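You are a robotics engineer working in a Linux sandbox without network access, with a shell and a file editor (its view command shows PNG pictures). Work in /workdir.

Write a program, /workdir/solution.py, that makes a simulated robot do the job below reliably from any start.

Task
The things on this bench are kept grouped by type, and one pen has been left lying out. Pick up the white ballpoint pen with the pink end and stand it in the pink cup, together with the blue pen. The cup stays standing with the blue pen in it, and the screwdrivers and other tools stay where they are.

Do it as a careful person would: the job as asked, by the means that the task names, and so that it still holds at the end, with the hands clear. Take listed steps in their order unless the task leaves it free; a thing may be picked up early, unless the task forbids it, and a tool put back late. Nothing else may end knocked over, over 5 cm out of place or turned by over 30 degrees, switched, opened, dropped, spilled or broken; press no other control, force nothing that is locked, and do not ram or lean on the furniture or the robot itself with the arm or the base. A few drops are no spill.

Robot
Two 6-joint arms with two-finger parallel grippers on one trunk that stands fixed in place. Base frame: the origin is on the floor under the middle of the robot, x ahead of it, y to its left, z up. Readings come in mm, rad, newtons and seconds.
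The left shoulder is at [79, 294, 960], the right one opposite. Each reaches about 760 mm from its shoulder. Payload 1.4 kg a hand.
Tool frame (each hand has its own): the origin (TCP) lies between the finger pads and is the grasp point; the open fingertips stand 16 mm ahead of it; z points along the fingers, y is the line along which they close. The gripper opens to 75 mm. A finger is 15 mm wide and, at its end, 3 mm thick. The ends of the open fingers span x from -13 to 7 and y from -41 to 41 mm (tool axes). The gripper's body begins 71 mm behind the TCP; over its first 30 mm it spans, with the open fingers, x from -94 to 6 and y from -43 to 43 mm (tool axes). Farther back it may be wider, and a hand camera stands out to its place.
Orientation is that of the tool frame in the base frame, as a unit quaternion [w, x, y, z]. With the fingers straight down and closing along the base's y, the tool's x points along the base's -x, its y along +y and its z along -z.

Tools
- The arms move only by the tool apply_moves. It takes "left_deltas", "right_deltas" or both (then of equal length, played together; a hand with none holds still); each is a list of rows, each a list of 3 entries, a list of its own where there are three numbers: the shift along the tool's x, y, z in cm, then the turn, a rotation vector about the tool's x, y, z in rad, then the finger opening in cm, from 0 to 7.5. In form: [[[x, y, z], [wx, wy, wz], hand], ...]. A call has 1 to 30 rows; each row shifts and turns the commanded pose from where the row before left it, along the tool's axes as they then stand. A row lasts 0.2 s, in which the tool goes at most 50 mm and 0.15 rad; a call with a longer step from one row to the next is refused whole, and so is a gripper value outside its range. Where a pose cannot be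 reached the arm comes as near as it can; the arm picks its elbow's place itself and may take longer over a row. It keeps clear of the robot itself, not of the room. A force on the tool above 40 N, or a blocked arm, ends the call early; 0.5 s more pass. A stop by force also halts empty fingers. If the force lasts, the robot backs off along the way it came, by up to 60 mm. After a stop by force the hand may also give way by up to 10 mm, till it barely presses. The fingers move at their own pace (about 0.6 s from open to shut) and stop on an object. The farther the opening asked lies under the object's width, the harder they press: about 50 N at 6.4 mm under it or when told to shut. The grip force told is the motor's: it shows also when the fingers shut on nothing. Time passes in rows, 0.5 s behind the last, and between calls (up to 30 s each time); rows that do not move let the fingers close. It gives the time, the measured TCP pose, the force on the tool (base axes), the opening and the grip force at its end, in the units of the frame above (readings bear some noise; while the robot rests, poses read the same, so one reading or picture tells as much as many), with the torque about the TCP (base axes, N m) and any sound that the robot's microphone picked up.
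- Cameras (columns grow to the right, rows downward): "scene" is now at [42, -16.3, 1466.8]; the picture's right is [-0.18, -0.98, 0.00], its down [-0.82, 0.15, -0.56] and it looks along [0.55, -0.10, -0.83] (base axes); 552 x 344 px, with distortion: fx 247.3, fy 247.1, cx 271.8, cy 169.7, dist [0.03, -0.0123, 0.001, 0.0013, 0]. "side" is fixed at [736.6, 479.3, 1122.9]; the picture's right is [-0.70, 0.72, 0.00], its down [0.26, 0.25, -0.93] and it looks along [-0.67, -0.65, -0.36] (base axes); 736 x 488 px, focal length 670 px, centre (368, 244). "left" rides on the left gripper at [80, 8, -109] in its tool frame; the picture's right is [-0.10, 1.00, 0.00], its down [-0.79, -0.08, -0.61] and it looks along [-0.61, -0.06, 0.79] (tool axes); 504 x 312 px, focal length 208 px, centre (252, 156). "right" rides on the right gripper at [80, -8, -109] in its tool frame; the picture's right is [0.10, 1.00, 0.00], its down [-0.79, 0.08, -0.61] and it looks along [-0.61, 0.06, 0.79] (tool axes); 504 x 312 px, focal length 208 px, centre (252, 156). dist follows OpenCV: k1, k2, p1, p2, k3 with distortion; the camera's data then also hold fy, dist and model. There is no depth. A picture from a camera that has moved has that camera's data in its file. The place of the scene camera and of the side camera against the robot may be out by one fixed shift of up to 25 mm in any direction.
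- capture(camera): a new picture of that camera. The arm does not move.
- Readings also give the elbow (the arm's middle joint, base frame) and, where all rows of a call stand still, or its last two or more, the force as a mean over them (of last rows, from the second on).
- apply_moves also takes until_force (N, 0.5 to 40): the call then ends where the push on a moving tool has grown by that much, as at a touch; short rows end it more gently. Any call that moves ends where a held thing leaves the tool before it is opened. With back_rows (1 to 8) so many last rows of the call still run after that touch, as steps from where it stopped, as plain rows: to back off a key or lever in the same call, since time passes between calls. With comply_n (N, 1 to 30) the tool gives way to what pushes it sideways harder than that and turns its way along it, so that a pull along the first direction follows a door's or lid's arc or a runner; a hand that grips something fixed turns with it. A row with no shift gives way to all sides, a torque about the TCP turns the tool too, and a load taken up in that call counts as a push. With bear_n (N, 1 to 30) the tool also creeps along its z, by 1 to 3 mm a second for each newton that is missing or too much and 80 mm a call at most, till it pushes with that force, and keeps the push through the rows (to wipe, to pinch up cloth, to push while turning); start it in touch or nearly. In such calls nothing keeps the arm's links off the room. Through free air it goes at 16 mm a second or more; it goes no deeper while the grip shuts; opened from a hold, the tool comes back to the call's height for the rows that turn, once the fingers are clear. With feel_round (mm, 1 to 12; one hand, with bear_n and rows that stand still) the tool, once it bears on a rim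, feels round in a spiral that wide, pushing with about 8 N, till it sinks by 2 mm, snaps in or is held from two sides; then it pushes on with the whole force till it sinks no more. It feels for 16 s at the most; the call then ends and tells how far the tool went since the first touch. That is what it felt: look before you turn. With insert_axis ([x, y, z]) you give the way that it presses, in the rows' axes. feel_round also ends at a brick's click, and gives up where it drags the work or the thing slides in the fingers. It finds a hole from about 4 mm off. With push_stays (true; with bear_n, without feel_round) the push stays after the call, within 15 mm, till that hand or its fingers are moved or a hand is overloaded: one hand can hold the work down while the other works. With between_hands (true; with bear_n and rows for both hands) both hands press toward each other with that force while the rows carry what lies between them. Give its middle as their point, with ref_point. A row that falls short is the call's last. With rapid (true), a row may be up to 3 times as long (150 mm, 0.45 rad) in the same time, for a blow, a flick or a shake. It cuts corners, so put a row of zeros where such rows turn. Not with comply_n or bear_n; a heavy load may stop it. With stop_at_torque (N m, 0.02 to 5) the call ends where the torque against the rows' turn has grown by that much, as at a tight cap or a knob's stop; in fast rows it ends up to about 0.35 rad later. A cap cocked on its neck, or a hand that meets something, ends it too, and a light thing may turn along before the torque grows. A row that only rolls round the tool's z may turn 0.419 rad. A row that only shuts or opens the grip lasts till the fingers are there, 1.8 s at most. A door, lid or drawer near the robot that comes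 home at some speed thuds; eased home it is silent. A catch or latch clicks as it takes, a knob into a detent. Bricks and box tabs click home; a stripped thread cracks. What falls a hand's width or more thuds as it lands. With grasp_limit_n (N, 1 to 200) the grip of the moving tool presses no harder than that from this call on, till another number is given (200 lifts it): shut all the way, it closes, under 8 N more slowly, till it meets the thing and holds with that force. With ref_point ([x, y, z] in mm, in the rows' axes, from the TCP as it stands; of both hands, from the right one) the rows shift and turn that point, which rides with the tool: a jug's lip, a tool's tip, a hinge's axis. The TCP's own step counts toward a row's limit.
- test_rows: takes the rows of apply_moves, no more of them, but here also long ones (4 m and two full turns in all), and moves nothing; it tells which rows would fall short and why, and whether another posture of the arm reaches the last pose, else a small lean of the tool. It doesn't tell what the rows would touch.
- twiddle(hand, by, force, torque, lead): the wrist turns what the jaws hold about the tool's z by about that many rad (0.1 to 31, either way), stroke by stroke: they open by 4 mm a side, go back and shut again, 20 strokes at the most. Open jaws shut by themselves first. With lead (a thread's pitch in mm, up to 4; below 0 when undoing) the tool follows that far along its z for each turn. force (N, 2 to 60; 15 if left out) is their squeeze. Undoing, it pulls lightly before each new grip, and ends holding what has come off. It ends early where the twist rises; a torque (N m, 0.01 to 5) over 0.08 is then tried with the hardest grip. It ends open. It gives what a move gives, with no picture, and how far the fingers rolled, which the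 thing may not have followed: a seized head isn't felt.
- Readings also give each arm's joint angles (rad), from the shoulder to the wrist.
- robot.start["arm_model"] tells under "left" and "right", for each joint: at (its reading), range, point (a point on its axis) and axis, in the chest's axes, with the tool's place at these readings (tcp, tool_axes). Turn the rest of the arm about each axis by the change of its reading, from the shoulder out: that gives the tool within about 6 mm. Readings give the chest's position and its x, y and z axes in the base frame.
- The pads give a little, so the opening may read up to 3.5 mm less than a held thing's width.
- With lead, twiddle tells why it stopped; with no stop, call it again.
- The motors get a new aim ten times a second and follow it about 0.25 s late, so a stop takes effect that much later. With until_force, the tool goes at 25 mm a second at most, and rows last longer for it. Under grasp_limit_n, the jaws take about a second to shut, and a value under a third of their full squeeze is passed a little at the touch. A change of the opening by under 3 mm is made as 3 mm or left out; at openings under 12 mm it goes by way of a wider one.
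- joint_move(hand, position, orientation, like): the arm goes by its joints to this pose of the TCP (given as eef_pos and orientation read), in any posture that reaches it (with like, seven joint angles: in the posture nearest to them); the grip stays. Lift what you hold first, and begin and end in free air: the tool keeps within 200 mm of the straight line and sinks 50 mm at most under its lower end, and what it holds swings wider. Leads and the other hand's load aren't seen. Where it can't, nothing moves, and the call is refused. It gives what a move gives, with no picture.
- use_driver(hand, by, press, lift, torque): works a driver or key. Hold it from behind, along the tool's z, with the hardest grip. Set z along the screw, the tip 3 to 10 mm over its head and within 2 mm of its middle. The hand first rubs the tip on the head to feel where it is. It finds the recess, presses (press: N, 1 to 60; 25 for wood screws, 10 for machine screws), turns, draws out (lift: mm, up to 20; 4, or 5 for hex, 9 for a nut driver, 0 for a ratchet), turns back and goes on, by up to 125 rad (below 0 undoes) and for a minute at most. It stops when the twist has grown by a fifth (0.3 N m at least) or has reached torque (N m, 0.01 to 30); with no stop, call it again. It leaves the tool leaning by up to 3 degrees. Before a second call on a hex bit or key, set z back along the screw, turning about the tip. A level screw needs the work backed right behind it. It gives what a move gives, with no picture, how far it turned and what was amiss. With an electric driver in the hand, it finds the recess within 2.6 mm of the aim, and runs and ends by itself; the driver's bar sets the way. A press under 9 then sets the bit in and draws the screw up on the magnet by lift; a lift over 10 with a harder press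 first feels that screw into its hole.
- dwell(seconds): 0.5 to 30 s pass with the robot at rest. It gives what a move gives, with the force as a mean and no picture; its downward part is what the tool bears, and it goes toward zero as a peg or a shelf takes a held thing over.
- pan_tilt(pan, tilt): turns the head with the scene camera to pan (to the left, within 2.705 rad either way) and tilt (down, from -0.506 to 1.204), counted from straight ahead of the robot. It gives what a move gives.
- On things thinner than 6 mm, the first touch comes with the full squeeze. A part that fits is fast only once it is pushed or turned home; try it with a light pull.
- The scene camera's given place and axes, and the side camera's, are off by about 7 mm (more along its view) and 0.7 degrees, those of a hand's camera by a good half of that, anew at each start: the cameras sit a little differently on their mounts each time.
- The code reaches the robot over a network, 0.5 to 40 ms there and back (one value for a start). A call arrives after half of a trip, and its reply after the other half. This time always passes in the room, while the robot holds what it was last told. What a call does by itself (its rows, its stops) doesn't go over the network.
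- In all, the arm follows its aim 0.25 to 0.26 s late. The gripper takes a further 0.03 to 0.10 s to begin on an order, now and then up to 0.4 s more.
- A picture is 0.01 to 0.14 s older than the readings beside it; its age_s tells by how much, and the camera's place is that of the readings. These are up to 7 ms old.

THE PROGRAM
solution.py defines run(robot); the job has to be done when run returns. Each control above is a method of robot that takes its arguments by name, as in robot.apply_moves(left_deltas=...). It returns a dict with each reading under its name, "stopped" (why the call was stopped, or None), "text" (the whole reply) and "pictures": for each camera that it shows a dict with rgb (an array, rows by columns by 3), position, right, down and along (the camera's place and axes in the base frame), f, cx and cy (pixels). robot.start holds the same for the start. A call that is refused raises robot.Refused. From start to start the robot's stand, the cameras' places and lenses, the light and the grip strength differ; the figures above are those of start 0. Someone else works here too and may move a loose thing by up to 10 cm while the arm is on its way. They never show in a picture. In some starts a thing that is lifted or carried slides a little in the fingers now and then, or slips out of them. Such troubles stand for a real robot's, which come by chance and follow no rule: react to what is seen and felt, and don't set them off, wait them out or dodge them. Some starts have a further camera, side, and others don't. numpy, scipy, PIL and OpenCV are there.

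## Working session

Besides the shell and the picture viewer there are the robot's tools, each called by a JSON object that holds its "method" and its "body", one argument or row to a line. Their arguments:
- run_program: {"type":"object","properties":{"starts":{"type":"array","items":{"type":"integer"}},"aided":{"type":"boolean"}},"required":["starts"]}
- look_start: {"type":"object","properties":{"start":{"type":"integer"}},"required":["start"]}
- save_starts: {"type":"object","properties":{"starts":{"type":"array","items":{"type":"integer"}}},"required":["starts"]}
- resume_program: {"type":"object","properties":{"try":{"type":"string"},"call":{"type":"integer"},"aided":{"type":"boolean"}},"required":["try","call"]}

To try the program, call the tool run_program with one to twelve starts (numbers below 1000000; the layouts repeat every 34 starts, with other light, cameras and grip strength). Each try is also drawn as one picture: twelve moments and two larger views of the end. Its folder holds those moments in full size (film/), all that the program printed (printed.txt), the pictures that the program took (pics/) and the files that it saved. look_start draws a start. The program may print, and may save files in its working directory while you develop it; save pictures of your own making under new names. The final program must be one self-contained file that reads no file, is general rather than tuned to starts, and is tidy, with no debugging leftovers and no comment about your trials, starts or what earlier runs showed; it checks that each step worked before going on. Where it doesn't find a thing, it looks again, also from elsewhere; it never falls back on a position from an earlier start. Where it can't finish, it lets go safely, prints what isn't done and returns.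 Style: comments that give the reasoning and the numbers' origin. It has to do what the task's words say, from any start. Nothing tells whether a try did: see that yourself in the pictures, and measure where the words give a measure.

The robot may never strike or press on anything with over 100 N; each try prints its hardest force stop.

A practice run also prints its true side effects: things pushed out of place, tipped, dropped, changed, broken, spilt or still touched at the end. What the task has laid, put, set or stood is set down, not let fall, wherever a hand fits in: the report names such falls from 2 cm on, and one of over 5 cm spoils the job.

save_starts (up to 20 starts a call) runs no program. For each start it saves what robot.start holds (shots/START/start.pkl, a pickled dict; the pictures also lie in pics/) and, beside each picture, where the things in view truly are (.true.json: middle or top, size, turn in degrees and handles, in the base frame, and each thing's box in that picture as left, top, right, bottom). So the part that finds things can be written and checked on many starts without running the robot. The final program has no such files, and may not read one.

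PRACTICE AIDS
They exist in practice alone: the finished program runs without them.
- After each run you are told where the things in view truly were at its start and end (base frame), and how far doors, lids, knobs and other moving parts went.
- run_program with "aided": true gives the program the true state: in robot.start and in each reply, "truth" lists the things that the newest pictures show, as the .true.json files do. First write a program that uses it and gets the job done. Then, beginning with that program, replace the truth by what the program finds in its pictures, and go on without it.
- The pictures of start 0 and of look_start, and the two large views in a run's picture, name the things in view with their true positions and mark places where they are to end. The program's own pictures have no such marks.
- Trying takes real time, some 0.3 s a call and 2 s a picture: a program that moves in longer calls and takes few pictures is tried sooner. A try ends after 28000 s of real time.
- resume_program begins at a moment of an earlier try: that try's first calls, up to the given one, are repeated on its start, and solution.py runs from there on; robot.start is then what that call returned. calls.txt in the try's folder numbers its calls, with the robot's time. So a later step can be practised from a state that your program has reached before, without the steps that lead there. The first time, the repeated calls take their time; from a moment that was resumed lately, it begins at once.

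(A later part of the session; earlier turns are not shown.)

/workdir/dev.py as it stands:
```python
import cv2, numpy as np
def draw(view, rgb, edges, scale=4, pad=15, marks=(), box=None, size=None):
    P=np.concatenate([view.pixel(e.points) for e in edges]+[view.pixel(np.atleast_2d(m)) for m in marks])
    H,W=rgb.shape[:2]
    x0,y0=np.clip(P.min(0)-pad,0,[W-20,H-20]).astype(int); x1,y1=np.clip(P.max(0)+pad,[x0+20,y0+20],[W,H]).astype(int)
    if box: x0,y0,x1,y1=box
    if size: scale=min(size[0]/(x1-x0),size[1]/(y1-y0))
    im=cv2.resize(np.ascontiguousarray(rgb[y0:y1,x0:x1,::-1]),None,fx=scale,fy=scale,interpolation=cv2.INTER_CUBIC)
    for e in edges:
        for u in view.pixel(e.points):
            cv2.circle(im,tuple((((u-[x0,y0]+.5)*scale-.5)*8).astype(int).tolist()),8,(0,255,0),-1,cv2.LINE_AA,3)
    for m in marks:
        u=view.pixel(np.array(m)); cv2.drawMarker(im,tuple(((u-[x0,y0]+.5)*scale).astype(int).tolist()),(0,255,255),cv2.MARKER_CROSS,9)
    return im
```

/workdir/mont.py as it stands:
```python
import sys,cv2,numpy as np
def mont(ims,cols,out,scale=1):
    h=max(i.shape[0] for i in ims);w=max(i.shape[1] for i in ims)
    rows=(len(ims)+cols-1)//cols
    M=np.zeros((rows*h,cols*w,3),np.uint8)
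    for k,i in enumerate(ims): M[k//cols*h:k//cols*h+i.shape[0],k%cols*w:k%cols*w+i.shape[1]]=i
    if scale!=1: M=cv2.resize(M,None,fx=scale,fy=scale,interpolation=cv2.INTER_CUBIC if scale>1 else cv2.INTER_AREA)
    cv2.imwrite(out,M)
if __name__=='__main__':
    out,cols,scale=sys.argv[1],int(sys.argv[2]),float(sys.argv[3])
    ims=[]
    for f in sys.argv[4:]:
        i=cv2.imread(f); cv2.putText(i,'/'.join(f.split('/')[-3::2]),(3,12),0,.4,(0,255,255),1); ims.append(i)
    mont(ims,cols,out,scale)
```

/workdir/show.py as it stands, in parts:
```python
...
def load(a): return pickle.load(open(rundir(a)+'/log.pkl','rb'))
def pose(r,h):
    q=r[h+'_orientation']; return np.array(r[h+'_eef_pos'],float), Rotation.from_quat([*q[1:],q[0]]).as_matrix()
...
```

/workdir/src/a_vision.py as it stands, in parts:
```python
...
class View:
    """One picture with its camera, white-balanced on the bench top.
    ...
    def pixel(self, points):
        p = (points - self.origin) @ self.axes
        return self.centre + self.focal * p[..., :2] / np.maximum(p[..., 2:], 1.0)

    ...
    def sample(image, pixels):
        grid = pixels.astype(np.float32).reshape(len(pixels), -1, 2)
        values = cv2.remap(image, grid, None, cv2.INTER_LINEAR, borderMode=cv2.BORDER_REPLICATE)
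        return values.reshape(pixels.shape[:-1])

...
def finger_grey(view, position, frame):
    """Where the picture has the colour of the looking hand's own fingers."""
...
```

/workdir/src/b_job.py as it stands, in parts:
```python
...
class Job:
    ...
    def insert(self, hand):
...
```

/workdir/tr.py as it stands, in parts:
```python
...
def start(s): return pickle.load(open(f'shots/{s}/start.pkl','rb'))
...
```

{"method": "run_program", "body": {
  "starts": [0,1,2,3],
  "aided": true
}}

```text
start 0: the program ran to its end; ended at 28 s after 26 calls; force stops 0; side effects: white pen is still touched; picture: runs/017_start0/film.png
truly, at the start (base frame, mm): ballpoint pen middle [351.0, -7.0, 768.0], turned -90.0 degrees; cup top [410.0, 150.0, 764.0], turned -90.0 degrees; gel pen middle [404.0, 162.0, 815.0], turned -96.0 degrees; near clamp screw middle [336.0, 243.0, 772.0], turned to -0.0 degrees (shut -3240.0, open 3240.0); pen cup middle [410.0, 150.0, 790.0], turned -90.0 degrees; near holder jaw middle [384.0, 250.0, 776.0], slid to 0.0 (shut -18.0, open 18.0); board holder middle [418.0, 265.0, 770.0], turned -83.0 degrees; far holder jaw middle [453.0, 258.0, 776.0], slid to 0.0 (shut -18.0, open 18.0); speaker module middle [332.0, -76.0, 771.0], turned -99.0 degrees; dropper cap middle [498.0, 107.0, 809.0], turned -90.0 degrees; foam scrap middle [447.0, 98.0, 761.0], turned -90.0 degrees; far clamp screw middle [502.0, 265.0, 772.0], turned to 0.0 degrees (shut -3240.0, open 3240.0); glue remover bottle middle [498.0, 107.0, 779.0], turned -90.0 degrees; ribbon cable middle [389.0, -83.0, 774.0], turned -99.0 degrees; phone battery middle [394.0, -86.0, 773.0], turned -99.0 degrees; opened phone middle [401.0, -87.0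, 772.0], turned -99.0 degrees
truly, at the end (base frame, mm): ballpoint pen middle [331.0, 36.0, 897.0], turned -7.0 degrees; cup top [410.0, 150.0, 764.0], turned -90.0 degrees; gel pen middle [404.0, 162.0, 815.0], turned -96.0 degrees; speaker module middle [332.0, -76.0, 771.0], turned -99.0 degrees; pen cup middle [410.0, 150.0, 790.0], turned -90.0 degrees; ribbon cable middle [389.0, -83.0, 774.0], turned -99.0 degrees; phone battery middle [394.0, -86.0, 773.0], turned -99.0 degrees; repair mat middle [401.0, -74.0, 761.0], turned -88.0 degrees; opened phone middle [401.0, -87.0, 772.0], turned -99.0 degrees; foam scrap middle [447.0, 98.0, 761.0], turned -90.0 degrees; sim tray middle [465.0, -21.0, 765.0], turned -104.0 degrees; phone back cover middle [462.0, -44.0, 767.0], turned -87.0 degrees; dropper cap middle [498.0, 107.0, 809.0], turned -90.0 degrees; board cover middle [456.0, -96.0, 779.0], turned -99.0 degrees; pry tool middle [548.0, 47.0, 820.0], turned -84.0 degrees; glue remover bottle middle [498.0, 107.0, 779.0], turned -90.0 degrees
truly, parts that move: near clamp screw turns from -3240 (shut) to 3240 (open) degrees: -0 at the start, -0 to -0 on the way, -0 at the end; near holder jaw slides from -18 (shut) to 18 (open) mm: 0 at the start, 0 to 0 on the way, 0 at the end; far holder jaw slides from -18 (shut) to 18 (open) mm: 0 at the start, 0 to 0 on the way, 0 at the end; far clamp screw turns from -3240 (shut) to 3240 (open) degrees: 0 at the start, 0 to 0 on the way, 0 at the end; temperature down key slides from 0 (shut) to 2 (open) mm: -0 at the start, -0 to -0 on the way, -0 at the end; temperature up key slides from 0 (shut) to 2 (open) mm: -0 at the start, -0 to -0 on the way, -0 at the end; air flow dial turns from 0 (shut) to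 240 (open) degrees: 120 at the start, 120 to 120 on the way, 120 at the end; warm preset key slides from 0 (shut) to 2 (open) mm: -0 at the start, -0 to -0 on the way, -0 at the end
Scenario
Traceback (most recent call last):

start 1: the program ran to its end; ended at 110 s after 113 calls; force stops 0; side effects: none; picture: runs/017_start1/film.png
truly, at the start (base frame, mm): ballpoint pen middle [351.0, -107.0, 768.0], turned -90.0 degrees; cup top [410.0, 50.0, 764.0], turned -90.0 degrees; gel pen middle [404.0, 62.0, 815.0], turned -96.0 degrees; ribbon cable middle [389.0, -183.0, 774.0], turned -99.0 degrees; near clamp screw middle [336.0, 143.0, 772.0], turned to -0.0 degrees (shut -3240.0, open 3240.0); speaker module middle [332.0, -176.0, 771.0], turned -99.0 degrees; phone battery middle [394.0, -186.0, 773.0], turned -99.0 degrees; opened phone middle [401.0, -187.0, 772.0], turned -99.0 degrees; near holder jaw middle [384.0, 150.0, 776.0], slid to 0.0 (shut -18.0, open 18.0); repair mat middle [401.0, -174.0, 761.0], turned -88.0 degrees; board cover middle [456.0, -196.0, 779.0], turned -99.0 degrees; pen cup middle [410.0, 50.0, 790.0], turned -90.0 degrees; volume key middle [408.0, -250.0, 764.0], turned -90.0 degrees; board holder middle [418.0, 165.0, 770.0], turned -83.0 degrees; leg of the blue tweezers middle [336.0, -292.0, 768.0], turned to -0.0 degrees (shut 0.0, open 4.0); phone back cover middle [461.0, -144.0, 767.0], turned -87.0 degrees
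truly, at the end (base frame, mm): ballpoint pen middle [393.0, 59.0, 826.0], turned 140.0 degrees; cup top [410.0, 50.0, 764.0], turned -90.0 degrees; speaker module middle [332.0, -176.0, 771.0], turned -99.0 degrees; near clamp screw middle [336.0, 143.0, 772.0], turned to -0.0 degrees (shut -3240.0, open 3240.0); ribbon cable middle [389.0, -183.0, 774.0], turned -99.0 degrees; leg of the blue tweezers middle [336.0, -292.0, 768.0], turned to -0.0 degrees (shut 0.0, open 4.0); phone battery middle [394.0, -186.0, 773.0], turned -99.0 degrees; near holder jaw middle [384.0, 150.0, 776.0], slid to 0.0 (shut -18.0, open 18.0); tweezers middle [344.0, -286.0, 768.0], turned -123.0 degrees; temperature down key middle [343.0, -423.0, 868.0], slid to -0.0 (shut 0.0, open 2.0); opened phone middle [401.0, -187.0, 772.0], turned -99.0 degrees; gel pen middle [405.0, 63.0, 815.0], turned -95.0 degrees; repair mat middle [402.0, -174.0, 761.0], turned -88.0 degrees; temperature up key middle [333.0, -445.0, 868.0], slid to -0.0 (shut 0.0, open 2.0); volume key middle [408.0, -250.0, 764.0], turned -90.0 degrees; board holder middle [418.0, 165.0, 770.0], turned -83.0 degrees
truly, parts that move: near clamp screw turns from -3240 (shut) to 3240 (open) degrees: -0 at the start, -0 to -0 on the way, -0 at the end; near holder jaw slides from -18 (shut) to 18 (open) mm: 0 at the start, 0 to 0 on the way, 0 at the end; leg of the blue tweezers turns from 0 (shut) to 4 (open) degrees: -0 at the start, -0 to -0 on the way, -0 at the end; far holder jaw slides from -18 (shut) to 18 (open) mm: 0 at the start, 0 to 0 on the way, 0 at the end; temperature down key slides from 0 (shut) to 2 (open) mm: -0 at the start, -0 to -0 on the way, -0 at the end; temperature up key slides from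 0 (shut) to 2 (open) mm: -0 at the start, -0 to -0 on the way, -0 at the end; far clamp screw turns from -3240 (shut) to 3240 (open) degrees: 0 at the start, 0 to 0 on the way, 0 at the end
Scenario
Setback: the pen is not where it was.
Done: the white pen stands in the cup with the blue pen.

start 2: the program ran to its end; ended at 100 s after 96 calls; force stops 0; side effects: cup was pushed out of place; picture: runs/017_start2/film.png
truly, at the start (base frame, mm): ballpoint pen middle [301.0, -57.0, 768.0], turned -90.0 degrees; cup top [360.0, 100.0, 764.0], turned -90.0 degrees; gel pen middle [354.0, 113.0, 815.0], turned -96.0 degrees; ribbon cable middle [339.0, -133.0, 774.0], turned -99.0 degrees; phone battery middle [344.0, -136.0, 773.0], turned -99.0 degrees; speaker module middle [282.0, -126.0, 771.0], turned -99.0 degrees; opened phone middle [351.0, -137.0, 772.0], turned -99.0 degrees; repair mat middle [351.0, -124.0, 761.0], turned -88.0 degrees; board cover middle [406.0, -146.0, 779.0], turned -99.0 degrees; pen cup middle [360.0, 100.0, 790.0], turned -90.0 degrees; near clamp screw middle [286.0, 193.0, 772.0], turned to -0.0 degrees (shut -3240.0, open 3240.0); near holder jaw middle [334.0, 200.0, 776.0], slid to 0.0 (shut -18.0, open 18.0); glue tube middle [503.0, -105.0, 867.0], turned -90.0 degrees; phone back cover middle [412.0, -94.0, 767.0], turned -87.0 degrees; cross screwdriver middle [503.0, -168.0, 849.0], turned -90.0 degrees; precision screwdriver middle [376.0, -231.0, 768.0], turned -90.0 degrees
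truly, at the end (base frame, mm): ballpoint pen middle [300.0, 77.0, 827.0], turned 95.0 degrees; cup top [316.0, 64.0, 764.0], turned -91.0 degrees; temperature down key middle [293.0, -373.0, 868.0], slid to -0.0 (shut 0.0, open 2.0); temperature up key middle [283.0, -395.0, 868.0], slid to -0.0 (shut 0.0, open 2.0); near clamp screw middle [286.0, 193.0, 772.0], turned to -0.0 degrees (shut -3240.0, open 3240.0); near holder jaw middle [334.0, 200.0, 776.0], slid to 0.0 (shut -18.0, open 18.0); gel pen middle [302.0, 65.0, 814.0], turned -102.0 degrees; air flow dial middle [283.0, -382.0, 834.0], turned to 120.0 degrees (shut 0.0, open 240.0); leg of the blue tweezers middle [286.0, -242.0, 768.0], turned to -0.0 degrees (shut 0.0, open 4.0); tweezers middle [294.0, -237.0, 768.0], turned -123.0 degrees; warm preset key middle [270.0, -424.0, 868.0], slid to -0.0 (shut 0.0, open 2.0); speaker module middle [282.0, -126.0, 771.0], turned -99.0 degrees; ribbon cable middle [339.0, -134.0, 774.0], turned -99.0 degrees; phone battery middle [344.0, -136.0, 773.0], turned -99.0 degrees; precision screwdriver middle [376.0, -231.0, 768.0], turned -90.0 degrees; board holder middle [368.0, 215.0, 770.0], turned -83.0 degrees
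truly, parts that move: near clamp screw turns from -3240 (shut) to 3240 (open) degrees: -0 at the start, -0 to -0 on the way, -0 at the end; near holder jaw slides from -18 (shut) to 18 (open) mm: 0 at the start, 0 to 0 on the way, 0 at the end; far holder jaw slides from -18 (shut) to 18 (open) mm: 0 at the start, 0 to 0 on the way, 0 at the end; leg of the blue tweezers turns from 0 (shut) to 4 (open) degrees: -0 at the start, -0 to -0 on the way, -0 at the end; air flow dial turns from 0 (shut) to 240 (open) degrees: 120 at the start, 120 to 120 on the way, 120 at the end; temperature down key slides from 0 (shut) to 2 (open) mm: -0 at the start, -0 to -0 on the way, -0 at the end; temperature up key slides from 0 (shut) to 2 (open) mm: -0 at the start, -0 to -0 on the way, -0 at the end; warm preset key slides from 0 (shut) to 2 (open) mm: -0 at the start, -0 to -0 on the way, -0 at the end
Scenario
Done: the white pen stands in the cup with the blue pen.

start 3: the program ran to its end; ended at 220 s after 217 calls; force stops 0; side effects: none; picture: runs/017_start3/film.png
truly, at the start (base frame, mm): ballpoint pen middle [351.0, -7.0, 768.0], turned -90.0 degrees; cup top [410.0, 150.0, 764.0], turned -90.0 degrees; gel pen middle [404.0, 162.0, 815.0], turned -96.0 degrees; speaker module middle [332.0, -76.0, 771.0], turned -99.0 degrees; pen cup middle [410.0, 150.0, 790.0], turned -90.0 degrees; ribbon cable middle [389.0, -83.0, 774.0], turned -99.0 degrees; phone battery middle [394.0, -86.0, 773.0], turned -99.0 degrees; near clamp screw middle [336.0, 243.0, 772.0], turned to -0.0 degrees (shut -3240.0, open 3240.0); near holder jaw middle [384.0, 250.0, 776.0], slid to 0.0 (shut -18.0, open 18.0); opened phone middle [401.0, -87.0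, 772.0], turned -99.0 degrees; repair mat middle [401.0, -74.0, 761.0], turned -88.0 degrees; leg of the blue tweezers middle [336.0, -192.0, 768.0], turned to -0.0 degrees (shut 0.0, open 4.0); tweezers middle [344.0, -187.0, 768.0], turned -123.0 degrees; board holder middle [418.0, 265.0, 770.0], turned -83.0 degrees; board cover middle [456.0, -96.0, 779.0], turned -99.0 degrees; far holder jaw middle [453.0, 258.0, 776.0], slid to 0.0 (shut -18.0, open 18.0)
truly, at the end (base frame, mm): ballpoint pen middle [392.0, 156.0, 826.0], turned 97.0 degrees; cup top [410.0, 150.0, 764.0], turned -90.0 degrees; temperature down key middle [343.0, -323.0, 868.0], slid to -0.0 (shut 0.0, open 2.0); temperature up key middle [333.0, -345.0, 868.0], slid to -0.0 (shut 0.0, open 2.0); warm preset key middle [320.0, -374.0, 868.0], slid to -0.0 (shut 0.0, open 2.0); air flow dial middle [333.0, -332.0, 834.0], turned to 120.0 degrees (shut 0.0, open 240.0); gel pen middle [405.0, 163.0, 815.0], turned -92.0 degrees; station power switch middle [318.0, -373.0, 829.0], turned to 12.0 degrees (shut -12.0, open 12.0); near clamp screw middle [336.0, 243.0, 772.0], turned to -0.0 degrees (shut -3240.0, open 3240.0); tweezers middle [344.0, -187.0, 768.0], turned -123.0 degrees; leg of the blue tweezers middle [336.0, -192.0, 768.0], turned to -0.0 degrees (shut 0.0, open 4.0); near holder jaw middle [384.0, 250.0, 776.0], slid to 0.0 (shut -18.0, open 18.0); glue wad middle [381.0, -244.0, 763.0], turned -92.0 degrees; pen cup middle [410.0, 150.0, 790.0], turned -90.0 degrees; hot air station middle [388.0, -401.0, 843.0], turned -114.0 degrees; hot air handpiece middle [330.0, -438.0, 854.0], turned -108.0 degrees
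truly, parts that move: near clamp screw turns from -3240 (shut) to 3240 (open) degrees: -0 at the start, -0 to -0 on the way, -0 at the end; near holder jaw slides from -18 (shut) to 18 (open) mm: 0 at the start, 0 to 0 on the way, 0 at the end; leg of the blue tweezers turns from 0 (shut) to 4 (open) degrees: -0 at the start, -0 to -0 on the way, -0 at the end; far holder jaw slides from -18 (shut) to 18 (open) mm: 0 at the start, 0 to 0 on the way, 0 at the end; temperature down key slides from 0 (shut) to 2 (open) mm: -0 at the start, -0 to -0 on the way, -0 at the end; temperature up key slides from 0 (shut) to 2 (open) mm: -0 at the start, -0 to -0 on the way, -0 at the end; air flow dial turns from 0 (shut) to 240 (open) degrees: 120 at the start, 120 to 120 on the way, 120 at the end; station power switch turns from -12 (shut) to 12 (open) degrees: 12 at the start, 12 to 12 on the way, 12 at the end
Scenario
Setback: the right arm did not get to its aim.
Setback: the hands could not be lined up.
Setback: the right arm did not get to its aim.
Setback: the right arm did not get to its aim.
Setback: the right arm did not get to its aim.
Setback: the right arm did not get to its aim.
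Done: the white pen stands in the cup with the blue pen.
```

```bash
cd /workdir; tail -22 runs/017_start0/trace.txt | cut -c1-220; echo ======; grep -n -v '^   >' runs/017_start3/trace.txt | sed -n '/LATE MOVE OVER/,$p' | cut -c1-170 | head -120
```

```text
  #24 t27.0 r n6 [340.7, 23.2, 910.4] F[-0.7, -2.7, -0.2] op9.0  right hand out of reach, approached as far as the arm can: row 1 (row 1: the arm would meet the other arm; short by 20.0 mm and 0.017 rad)
  #25 t27.7 r n6 [340.7, 23.2, 910.4] F[-1.2, -2.4, -1.0] op9.0  right hand out of reach, approached as far as the arm can: row 1 (row 1: the arm would meet the other arm; short by 19.0 mm and 0.017 rad)
  #26 t28.4 r n6 [340.7, 23.2, 910.4] F[-2.2, -2.4, -0.4] op9.0  right hand out of reach, approached as far as the arm can: row 1 (row 1: the arm would meet the other arm; short by 20.0 mm and 0.017 rad)
Traceback (most recent call last):
  File "solution.py", line 1090, in run
    try: sp=_Spy(robot); scenario(sp); _run(sp)
                         ~~~~~~~~^^^^
  File "solution.py", line 1021, in scenario
    print('Scenario',n,code); exec(code,globals(),{'robot':robot})
                              ~~~~^^^^^^^^^^^^^^^^^^^^^^^^^^^^^^^^
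  File "<string>", line 1, in <module>
  File "solution.py", line 988, in move_pen
    job.home=Pen(spot-heading(yaw)*PICK_AT,heading(yaw)); job.put_down(hand)
                                                          ~~~~~~~~~~~~^^^^^^
  File "solution.py", line 1074, in g
    o=f(s,*a,**k); after(s); return o
  File "solution.py", line 765, in put_down
    hand.move(np.append(place[:2], self.touch_z + 14), frame, 5)
    ~~~~~~~~~^^^^^^^^^^^^^^^^^^^^^^^^^^^^^^^^^^^^^^^^^^^^^^^^^^^
  File "solution.py", line 586, in move
    raise Setback(f"the {self.side} arm did not get to its aim")
<run_path>.Setback: the right arm did not get to its aim
======
```

```bash
cd /workdir; grep -v '^   >' runs/017_start0/trace.txt | sed -n 15,32p | cut -c1-200; echo =====; grep -v '^   >' runs/017_start3/trace.txt | sed -n '14,125p' | sed 's/right hand out of reach, approached as far as the arm can/OOR/; s/ CUP=.*//' | cut -c1-190
```

```text
  #12 t13.7 r n2 [352.8, -19.3, 787.2] F[-0.8, -0.6, -0.4] op34.2 
  #13 t14.4 r n1 [353.0, -20.5, 785.0] F[-2.0, -1.9, 1.7] op34.2 
  #14 t15.2 r n1 [352.6, -20.4, 781.9] F[-1.6, -1.8, 0.8] op34.2 
  #15 t15.9 r n1 [352.7, -20.2, 779.9] F[-1.2, -1.3, 1.7] op34.2 
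  #16 t16.6 r n1 [352.7, -20.4, 779.8] F[-1.5, -0.3, 2.6] op34.2 
  #17 t17.3 r n1 [352.7, -20.4, 779.7] F[-2.1, -0.7, 3.7] op34.2 
  #18 t19.2 r n2 [352.1, -25.4, 779.4] F[-1.1, -1.0, 3.6] op9.0 
  #19 t20.5 r n4 [353.8, -24.7, 801.5] F[3.8, 4.3, -3.0] op9.0 
  #20 t22.5 r n7 [353.2, -25.3, 900.6] F[-0.5, -0.6, -1.5] op9.0 
  == put_down
  #21 test every row is in reach
  #22 t25.6 r n13 [340.7, 23.2, 910.4] F[-0.1, -0.2, -1.1] op9.0 
  #23 t26.3 r n6 [340.8, 23.2, 910.4] F[-1.5, -1.2, -0.4] op9.0  right hand out of reach, approached as far as the arm can: row 1 (row 1: the arm would meet the other arm; short by 19.0 mm and 0.017 r
  #24 t27.0 r n6 [340.7, 23.2, 910.4] F[-0.7, -2.7, -0.2] op9.0  right hand out of reach, approached as far as the arm can: row 1 (row 1: the arm would meet the other arm; short by 20.0 mm and 0.017 r
  #25 t27.7 r n6 [340.7, 23.2, 910.4] F[-1.2, -2.4, -1.0] op9.0  right hand out of reach, approached as far as the arm can: row 1 (row 1: the arm would meet the other arm; short by 19.0 mm and 0.017 r
  #26 t28.4 r n6 [340.7, 23.2, 910.4] F[-2.2, -2.4, -0.4] op9.0  right hand out of reach, approached as far as the arm can: row 1 (row 1: the arm would meet the other arm; short by 20.0 mm and 0.017 r
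Traceback (most recent call last):
  File "solution.py", line 1090, in run
=====
  #9 t10.7 r n13 [331.1, 11.0, 909.4] F[-6.2, -7.1, -2.0] op33.4 
  #10 t11.5 r n1 [332.0, 17.9, 905.6] F[-6.6, -6.3, -1.7] op33.4 
  #11 CAP3 right PEN=[351.0, -7.0, 768.0]/-90.0/90
  #12 t13.8 r n4 [315.3, 28.9, 833.5] F[-2.2, -2.9, 1.4] op33.4 
  #13 CAP4 right PEN=[351.0, -7.0, 768.0]/-90.0/90
  #14 t15.6 r n2 [310.9, 21.4, 805.5] F[-2.5, -2.3, 1.3] op33.4 
  #15 CAP5 right PEN=[351.0, -7.0, 768.0]/-90.0/90
  #16 t17.4 r n2 [343.5, 9.4, 787.2] F[-5.4, -3.9, 1.4] op33.4 
  #17 t18.2 r n1 [345.8, 12.6, 790.3] F[-5.7, -4.7, 1.0] op33.4 
  #18 t18.9 r n1 [345.8, 12.0, 788.5] F[-3.7, -3.5, 1.5] op33.4 
  #19 t19.7 r n1 [345.5, 12.0, 786.5] F[-3.0, -2.0, 0.8] op33.4 
  #20 t20.4 r n1 [346.5, 12.3, 784.7] F[-0.4, 0.4, 1.6] op33.4 
  #21 t21.1 r n1 [345.8, 12.4, 782.8] F[-3.6, -3.2, 2.1] op33.4 
  #22 t21.9 r n1 [346.2, 12.7, 782.6] F[1.1, 0.2, 2.1] op33.4 
  #23 t22.6 r n1 [346.5, 12.9, 782.0] F[-3.0, -1.1, 4.5] op33.4 
  #24 t24.8 r n2 [348.0, 17.2, 781.4] F[-2.5, -2.4, 2.2] op9.0 
  #25 t26.1 r n4 [342.9, 10.7, 802.3] F[-3.0, -2.1, -2.0] op9.0 
  #26 t28.1 r n7 [343.0, 11.9, 901.2] F[-1.4, -2.5, -2.3] op9.0 
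  == put_down
  #27 test right hand would fall short: row 3, 4 (row 3: joint 4 at its end (1 is at the shoulder); short by 8.0 mm and 0
  #28 test right hand would fall short: row 3 (row 3: joint 4 at its end (1 is at the shoulder); short by 14.0 mm and 0.0
  #29 test right hand would fall short: row 5, 6, 7, 8 (row 5: joint 4 at its end (1 is at the shoulder); short by 6.0 mm
  #30 test every row is in reach
  #31 t29.4 r n3 [415.1, 94.1, 915.0] F[-13.4, -12.7, -7.5] op8.8 
  #32 t30.2 r n3 [419.2, 97.8, 908.0] F[-5.3, -6.0, -7.4] op8.8  OOR: row 1 (row 1: joint 4 at its end (1 is at the shoulder); short by 13.0 mm and 0.07 rad)
  #33 t30.9 r n3 [405.7, 86.3, 901.1] F[4.7, 4.2, -2.8] op8.8  OOR: row 1 (row 1: joint 4 at its end (1 is at the shoulder); short by 9.0 mm and 0.052 rad)
  #34 t31.7 r n2 [398.7, 79.5, 897.5] F[3.9, 3.2, -3.4] op8.8  OOR: row 1 (row 1: joint 4 at its end (1 is at the shoulder); short by 14.0 mm and 0.07 rad)
Setback: the right arm did not get to its aim.
  == recover
  #35 t32.9 r n2 [399.6, 79.9, 899.0] F[-5.2, -4.9, -6.6] op33.9  heard: thud
  #36 t33.6 r n4 [398.8, 79.0, 902.4] F[2.5, 1.6, -4.4] op33.9  OOR: row 1 (row 1: joint 4 at its end (1 is at the shoulder); short by 9.0 mm and 0.0 rad)
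  #37 t35.5 r n12 [316.2, -91.1, 992.0] F[3.8, 2.9, 1.3] op33.9  OOR: row 7 (row 7: joint 4 at its end (1 is at the shoulder); short by 10.0 mm and 0.017 rad)
  #38 t37.1 r n5 [262.6, -221.4, 1013.9] F[2.4, 0.8, 0.9] op33.9 
  #39 t37.8 r n1 [262.7, -214.6, 1007.8] F[3.1, 1.2, 2.3] op33.9 
  == survey
  #40 CAP6 right PEN=[407.0, 76.0, 768.0]/73.0/90
  == pick
  #41 test right hand would fall short: row 16, 17 (row 16: joint 4 at its end (1 is at the shoulder); short by 19.0 mm a
  #42 test every row is in reach
  #43 test every row is in reach
  #44 t41.4 l n9 [391.1, 110.0, 923.4] F[-5.9, 4.2, -1.6] op34.3 
  #45 CAP7 left PEN=[407.0, 76.0, 768.0]/73.0/90
  #46 t44.1 l n6 [381.3, 78.0, 831.0] F[-3.5, 2.1, 2.8] op34.3 
  #47 CAP8 left PEN=[407.0, 76.0, 768.0]/73.0/90
  #48 t45.8 l n2 [381.9, 72.9, 800.0] F[-0.5, 1.1, 1.3] op34.3 
  #49 CAP9 left PEN=[407.0, 76.0, 768.0]/73.0/90
  #50 t47.3 l n2 [403.7, 62.4, 787.0] F[-8.4, 4.7, 1.8] op34.3 
  #51 t48.0 l n1 [407.7, 65.9, 787.3] F[-5.0, 2.8, 0.7] op34.3 
  #52 t48.8 l n1 [408.2, 65.9, 785.9] F[-2.6, 1.2, 0.6] op34.3 
  #53 t49.5 l n1 [408.4, 65.4, 783.6] F[-2.5, 0.8, 1.6] op34.3 
  #54 t50.3 l n1 [407.2, 65.9, 780.2] F[-2.9, 1.7, 0.8] op34.3 
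  #55 t51.0 l n1 [407.5, 65.5, 779.1] F[-1.9, 0.5, 2.5] op34.3 
  #56 t51.8 l n1 [407.8, 65.6, 779.0] F[0.3, -1.6, 3.2] op34.3 
  #57 t54.1 l n2 [408.4, 63.0, 778.6] F[-0.8, -0.7, 3.3] op8.8 
  #58 t55.5 l n4 [402.5, 66.8, 800.7] F[0.5, -0.7, -2.9] op8.8 
  #59 t57.4 l n7 [405.2, 64.7, 899.9] F[-0.4, 1.1, -2.2] op8.8 
  == hand_over
  #60 t60.8 l n14 [352.6, 3.4, 891.6] F[7.1, -1.4, -1.7] op8.8 
  #61 CAP10 left PEN=[353.0, 2.0, 881.0]/-151.0/59
  #62 t63.5 r n10 [306.4, -111.4, 967.3] F[-0.1, -0.3, 2.9] op39.8 
  #63 CAP11 right PEN=[352.0, 2.0, 881.0]/-151.0/59
  #64 t64.9 r n3 [316.9, -63.6, 955.0] F[-0.2, -0.1, 5.4] op39.8 
  #65 CAP12 right PEN=[352.0, 2.0, 881.0]/-151.0/59
  #66 t66.0 r n2 [320.6, -33.9, 934.7] F[-3.2, -3.8, -0.8] op39.8 
  #67 t66.8 r n1 [322.8, -33.6, 936.5] F[-1.1, -1.8, -0.8] op39.8 
  #68 CAP13 right PEN=[352.0, 2.0, 881.0]/-151.0/59
  #69 CAP14 left PEN=[352.0, 2.0, 881.0]/-151.0/59
  #70 t68.6 r n3 [321.7, -33.7, 940.7] F[0.1, -0.2, 4.7] op39.8 
  #71 t69.3 r n1 [316.8, -36.3, 936.2] F[0.3, 1.2, 4.3] op39.8 
  #72 CAP15 right PEN=[352.0, 2.0, 881.0]/-151.0/59
  #73 CAP16 left PEN=[352.0, 2.0, 881.0]/-151.0/59
  #74 t71.2 r n3 [326.8, -41.1, 931.0] F[-1.2, -1.1, -3.0] op39.8 
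  #75 t71.9 r n1 [330.4, -39.9, 938.6] F[0.8, 0.1, -3.0] op39.8 
  #76 CAP17 right PEN=[352.0, 2.0, 881.0]/-151.0/59
  #77 CAP18 left PEN=[352.0, 2.0, 881.0]/-151.0/59
  #78 t73.7 r n3 [320.3, -33.9, 945.6] F[2.6, 1.5, 1.0] op39.8 
  #79 t74.5 r n1 [315.7, -36.8, 937.6] F[0.5, 0.3, 4.0] op39.8 
  #80 CAP19 right PEN=[352.0, 2.0, 881.0]/-151.0/59
  #81 CAP20 left PEN=[352.0, 2.0, 881.0]/-151.0/59
  #82 t76.2 r n2 [326.0, -41.4, 931.2] F[-0.1, -0.6, 0.7] op39.8 
  #83 t76.9 r n1 [329.6, -39.1, 937.7] F[0.6, -0.5, -2.5] op39.8 
  #84 CAP21 right PEN=[352.0, 2.0, 881.0]/-151.0/59
  #85 CAP22 left PEN=[352.0, 2.0, 881.0]/-151.0/59
Setback: the hands could not be lined up.
  == recover
  #86 t79.1 r n2 [330.7, -39.3, 937.8] F[0.2, 0.6, -1.7] op33.0 
  #87 t80.5 r n4 [304.5, -77.8, 973.2] F[2.7, 2.2, 0.0] op33.0 
  #88 t83.1 r n10 [266.7, -211.1, 1002.9] F[-1.9, -1.2, 0.1] op33.0 
  == put_down
  #89 t83.9 l n1 [350.5, 4.4, 896.8] F[-0.4, 0.0, -3.1] op8.8 
  #90 test every row is in reach
  #91 t86.8 l n12 [362.3, 26.0, 909.5] F[-7.2, 5.2, -2.1] op8.8 
  #92 t88.6 l n6 [366.6, 22.1, 797.5] F[-0.9, 1.6, 2.1] op8.8 
  #93 t89.3 l n1 [359.8, 27.5, 790.6] F[-2.1, 2.2, 1.1] op8.8 
  #94 t90.1 l n1 [360.6, 27.1, 789.7] F[0.8, -1.1, 1.2] op8.8 
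  #95 t90.8 l n1 [360.4, 27.1, 787.2] F[-1.4, 0.6, 2.4] op8.8 
  #96 t91.6 l n1 [360.7, 27.0, 785.4] F[-1.7, 1.3, 2.3] op8.8 
  #97 t92.3 l n1 [361.2, 26.9, 784.9] F[-0.4, 0.5, 3.4] op8.8 
  #98 t93.1 l n1 [361.2, 26.8, 784.6] F[1.3, -2.2, 4.4] op8.8 
  #99 t94.6 l n2 [360.8, 27.5, 785.6] F[-1.0, 0.7, 0.2] op33.9 
  #100 t96.0 l n4 [356.3, 30.8, 807.3] F[3.3, -3.0, -2.5] op33.9 
  == survey
  #101 t97.9 l n7 [356.9, 31.5, 898.7] F[2.7, -3.0, -1.7] op33.9 
  #102 t100.1 l n8 [272.7, 209.6, 1009.5] F[2.7, -1.1, -0.3] op33.9 
  #103 CAP23 right PEN=[360.0, 41.0, 768.0]/92.0/90
  == pick
  #104 test every row is in reach
  #105 test every row is in reach
  #106 t105.2 r n16 [369.5, 92.8, 910.0] F[-11.2, -12.6, -8.2] op33.0 
  #107 t105.9 r n2 [363.5, 86.6, 894.1] F[-7.6, -8.3, -7.4] op33.0  OOR: row 1 (row 1: joint 4 at its end (1 is at the shoulder); short by 8.0 mm and 0.052 rad)
  #108 t106.8 r n2 [362.2, 84.4, 897.7] F[-9.8, -11.0, -7.8] op33.0  OOR: row 1 (row 1: joint 4 at its end (1 is at the shoulder); short by 11.0 mm and 0.052 rad)
  #109 t107.5 r n2 [359.7, 82.0, 897.6] F[4.9, 7.4, -2.8] op33.0  OOR: row 1 (row 1: joint 4 at its end (1 is at the shoulder); short by 9.0 mm and 0.052 rad)
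```

```bash
cd /workdir; python3 - <<'E'
import pickle,numpy as np
s=pickle.load(open('shots/3/start.pkl','rb'))
m=s['arm_model']['right']
print(m if not isinstance(m,dict) else {k:v for k,v in m.items()})
E
sed -n '/#60 t60.8/,/could not be lined/p' runs/017_start3/trace.txt | grep -E 'offered|other_finger|slide| r n' | cut -c1-150; ls *.py
```

```text
{'at': [0.6154, 0.403, 0.0, 1.44269, 1.29521, 1.56696, 0.61436], 'range': [[-2.58309, 3.01942], [-1.53589, 2.05949], [0.0, 0.0], [0.03491, 3.05433], [-1.53589, 1.53589], [0.03491, 3.10669], [-2.05949, 2.05949]], 'point': [[60.0, -300.0, -40.9], [76.3, -288.4, 0.0], [76.3, -288.4, 0.0], [160.9, -228.7, 242.8], [366.7, -83.1, 234.1], [399.0, -60.3, 160.1], [366.7, -83.0, 124.8]], 'axis': [[0.0, 0.0, 1.0], [-0.5773, 0.8165, 0.0], [0.0, 0.0, 0.0], [-0.5773, 0.8165, 0.0], [-0.5773, 0.8165, 0.0], [-0.8165, -0.5773, -0.0006], [-0.0017, 0.0035, -1.0]], 'slides': [False, False, False, False, False, False, False], 'tcp': [322.5, -82.6, -6.1], 'tool_axes': [[-1.0, -0.0011, 0.0017], [-0.0011, 1.0, 0.0035], [-0.0017, 0.0035, -1.0]]}
   > find_slide -4.057517897158267
  #62 t63.5 r n10 [306.4, -111.4, 967.3] F[-0.1, -0.3, 2.9] op39.8 
   > find_offered_pen end [328.4, -47.9, 945.1] axis [0.311, 0.872, -0.378] tip [371.9, 74.2, 892.2]
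  #64 t64.9 r n3 [316.9, -63.6, 955.0] F[-0.2, -0.1, 5.4] op39.8 
   > find_offered_pen end [324.9, -46.1, 945.5] axis [0.279, 0.794, -0.54] tip [364.0, 65.0, 869.8]
  #66 t66.0 r n2 [320.6, -33.9, 934.7] F[-3.2, -3.8, -0.8] op39.8 
  #67 t66.8 r n1 [322.8, -33.6, 936.5] F[-1.1, -1.8, -0.8] op39.8 
   > find_offered_pen end [320.3, -49.3, 939.7] axis [0.306, 0.914, -0.267] tip [363.1, 78.6, 902.3]
   > find_other_finger [-2.0, 0.0, 4.0]
  #70 t68.6 r n3 [321.7, -33.7, 940.7] F[0.1, -0.2, 4.7] op39.8 
  #71 t69.3 r n1 [316.8, -36.3, 936.2] F[0.3, 1.2, 4.3] op39.8 
   > find_offered_pen end [316.7, -54.0, 946.1] axis [0.256, 0.802, -0.539] tip [352.5, 58.3, 870.6]
   > find_other_finger None
  #74 t71.2 r n3 [326.8, -41.1, 931.0] F[-1.2, -1.1, -3.0] op39.8 
  #75 t71.9 r n1 [330.4, -39.9, 938.6] F[0.8, 0.1, -3.0] op39.8 
   > find_offered_pen end [325.1, -49.3, 939.9] axis [0.282, 0.907, -0.314] tip [364.6, 77.7, 895.9]
   > find_other_finger [-5.0, 0.0, 6.0]
  #78 t73.7 r n3 [320.3, -33.9, 945.6] F[2.6, 1.5, 1.0] op39.8 
  #79 t74.5 r n1 [315.7, -36.8, 937.6] F[0.5, 0.3, 4.0] op39.8 
   > find_offered_pen end [316.4, -54.2, 945.9] axis [0.247, 0.825, -0.509] tip [351.0, 61.3, 874.7]
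   > find_other_finger None
  #82 t76.2 r n2 [326.0, -41.4, 931.2] F[-0.1, -0.6, 0.7] op39.8 
  #83 t76.9 r n1 [329.6, -39.1, 937.7] F[0.6, -0.5, -2.5] op39.8 
   > find_offered_pen end [325.9, -48.8, 939.1] axis [0.27, 0.916, -0.296] tip [363.7, 79.5, 897.7]
   > find_other_finger [-6.0, 0.0, 8.0]
dev.py
kin.py
mks.py
mont.py
pnp.py
raw.py
show.py
solution.py
summ.py
t1.py
t10.py
t11.py
t12.py
t13.py
t14.py
t15.py
t16.py
t17.py
t2.py
t3.py
t4.py
t5.py
t6.py
t7.py
t8.py
t9.py
tr.py
```

```bash
cd /workdir; sed -n '/#103 CAP23/,$p' runs/017_start3/trace.txt | grep -E '==|Setback|lying|test|CAP.*right|other_finger' | sed 's/ CUP=.*//' | cut -c1-150 | head -60
```

```text
  #103 CAP23 right PEN=[360.0, 41.0, 768.0]/92.0/90
   > find_lying_pen end [322.0, 67.3, 778.4] axis [0.99, -0.042, 0.138] tip [460.6, 61.5, 797.7]
  == pick
  #104 test every row is in reach
  #105 test every row is in reach
Setback: the right arm did not get to its aim.
  == recover
  == survey
  #115 CAP24 right PEN=[360.0, 41.0, 768.0]/92.0/90
   > find_lying_pen end [321.7, 69.2, 778.0] axis [0.991, -0.036, 0.132] tip [460.4, 64.1, 796.5]
  == pick
  #116 test every row is in reach
  #117 test every row is in reach
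Setback: the right arm did not get to its aim.
  == recover
  == survey
  #127 CAP25 right PEN=[360.0, 41.0, 768.0]/92.0/90
   > find_lying_pen end [321.7, 69.2, 778.9] axis [0.989, -0.043, 0.138] tip [460.2, 63.1, 798.3]
  == pick
  #128 test every row is in reach
  #129 test every row is in reach
Setback: the right arm did not get to its aim.
  == recover
  == survey
  #138 CAP26 right PEN=[360.0, 41.0, 768.0]/92.0/90
   > find_lying_pen end [323.7, 66.5, 777.6] axis [0.99, -0.041, 0.132] tip [462.4, 60.7, 796.0]
  == pick
  #139 test every row is in reach
  #140 test every row is in reach
Setback: the right arm did not get to its aim.
  == recover
  == survey
  #150 CAP27 right PEN=[360.0, 41.0, 768.0]/92.0/90
   > find_lying_pen end [322.8, 66.1, 778.7] axis [0.99, -0.04, 0.133] tip [461.4, 60.5, 797.3]
  == pick
  #151 test every row is in reach
  #152 test every row is in reach
  #157 CAP28 right PEN=[360.0, 41.0, 768.0]/92.0/90
   > find_lying_pen end [288.9, 73.1, 768.7] axis [0.996, -0.013, 0.085] tip [428.4, 71.3, 780.6]
  #161 CAP29 right PEN=[360.0, 41.0, 768.0]/92.0/90
   > find_lying_pen end [284.3, 66.6, 768.0] axis [0.998, -0.002, 0.06] tip [424.0, 66.3, 776.5]
  #164 CAP30 right PEN=[360.0, 41.0, 768.0]/92.0/90
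   > find_lying_pen end [283.4, 62.1, 770.2] axis [0.999, -0.009, 0.048] tip [423.2, 60.8, 777.0]
  == hand_over
  #179 CAP31 right PEN=[356.0, -3.0, 875.0]/154.0/61
  #187 CAP35 right PEN=[355.0, -3.0, 874.0]/154.0/61
   > find_other_finger [3.0, 0.0, -5.0]
  == measure_grip
  #192 test every row is in reach
  == insert
  #196 test every row is in reach
  #199 test every row is in reach
  == survey
  #216 CAP43 right PEN=[392.0, 156.0, 826.0]/97.0/29
  #217 CAP44 right PEN=[392.0, 156.0, 826.0]/97.0/29
```

```bash
cd /workdir; python3 show.py 17s3:11,12,13,15,17,19,14,16,18,20
```

```text
(no output)
```

View /workdir/v/a.png

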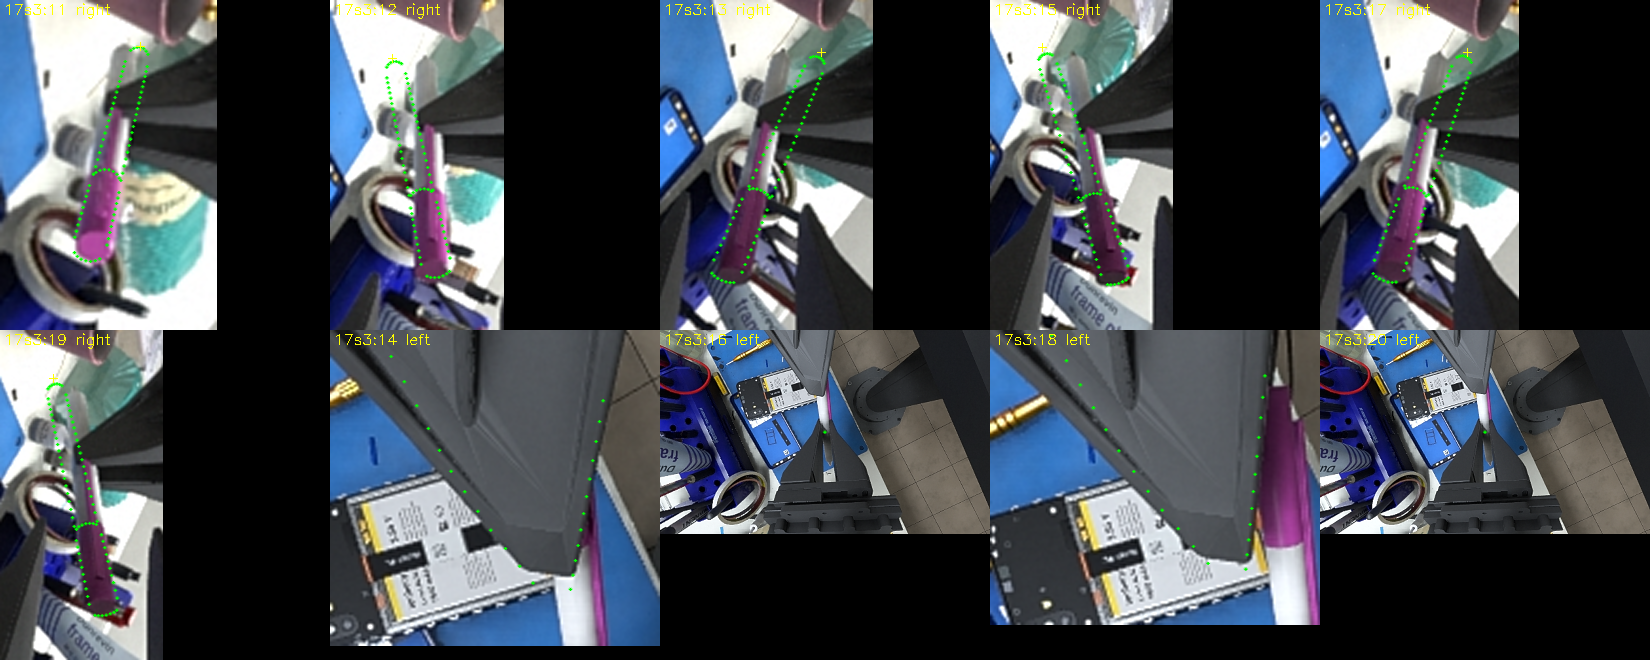

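```bash
cd /workdir; cat > t18.py <<'E'
import sys; sys.path.insert(0,'src')
from show import *
L=load('17s3')
ims=[]
for i in (10,14,16,20):
    c=L[i]; v=View(c['pic'],c.get('cast')); 
    p,R=pose(c['r'],'left'); v.origin=[f[2] for f in c['finds']][0]
    g=finger_grey(v,p,R)
    own=v.pixel(p+np.array([[5,y,z] for y in(-9,9) for z in range(-44,-23,4)])@R.T)
    print(i,[round(float(np.median(v.sample(im,own))),3) for im in(v.redness,v.blueness,v.tones['dark'])],
      [round(float(np.median(im[20:50,245:265])),3) for im in(v.redness,v.blueness,v.tones['dark'])])
    rgb=c['pic']['rgb'].copy(); ims.append(rgb[...,::-1].copy()); o=rgb.copy(); o[g]=(255,255,0); ims.append(o[...,::-1].copy())
cv2.imwrite('v/a.png',np.vstack([np.hstack(ims[0::2]),np.hstack(ims[1::2])]))
E
python3 t18.py
```

```text
10 [-0.008, 0.07, -0.451] [0.087, -0.101, -0.598]
14 [-0.019, 0.064, -0.467] [-0.024, 0.058, -0.635]
16 [-0.021, 0.062, -0.452] [-0.026, 0.064, -0.788]
20 [-0.019, 0.066, -0.455] [-0.027, 0.066, -0.809]
```

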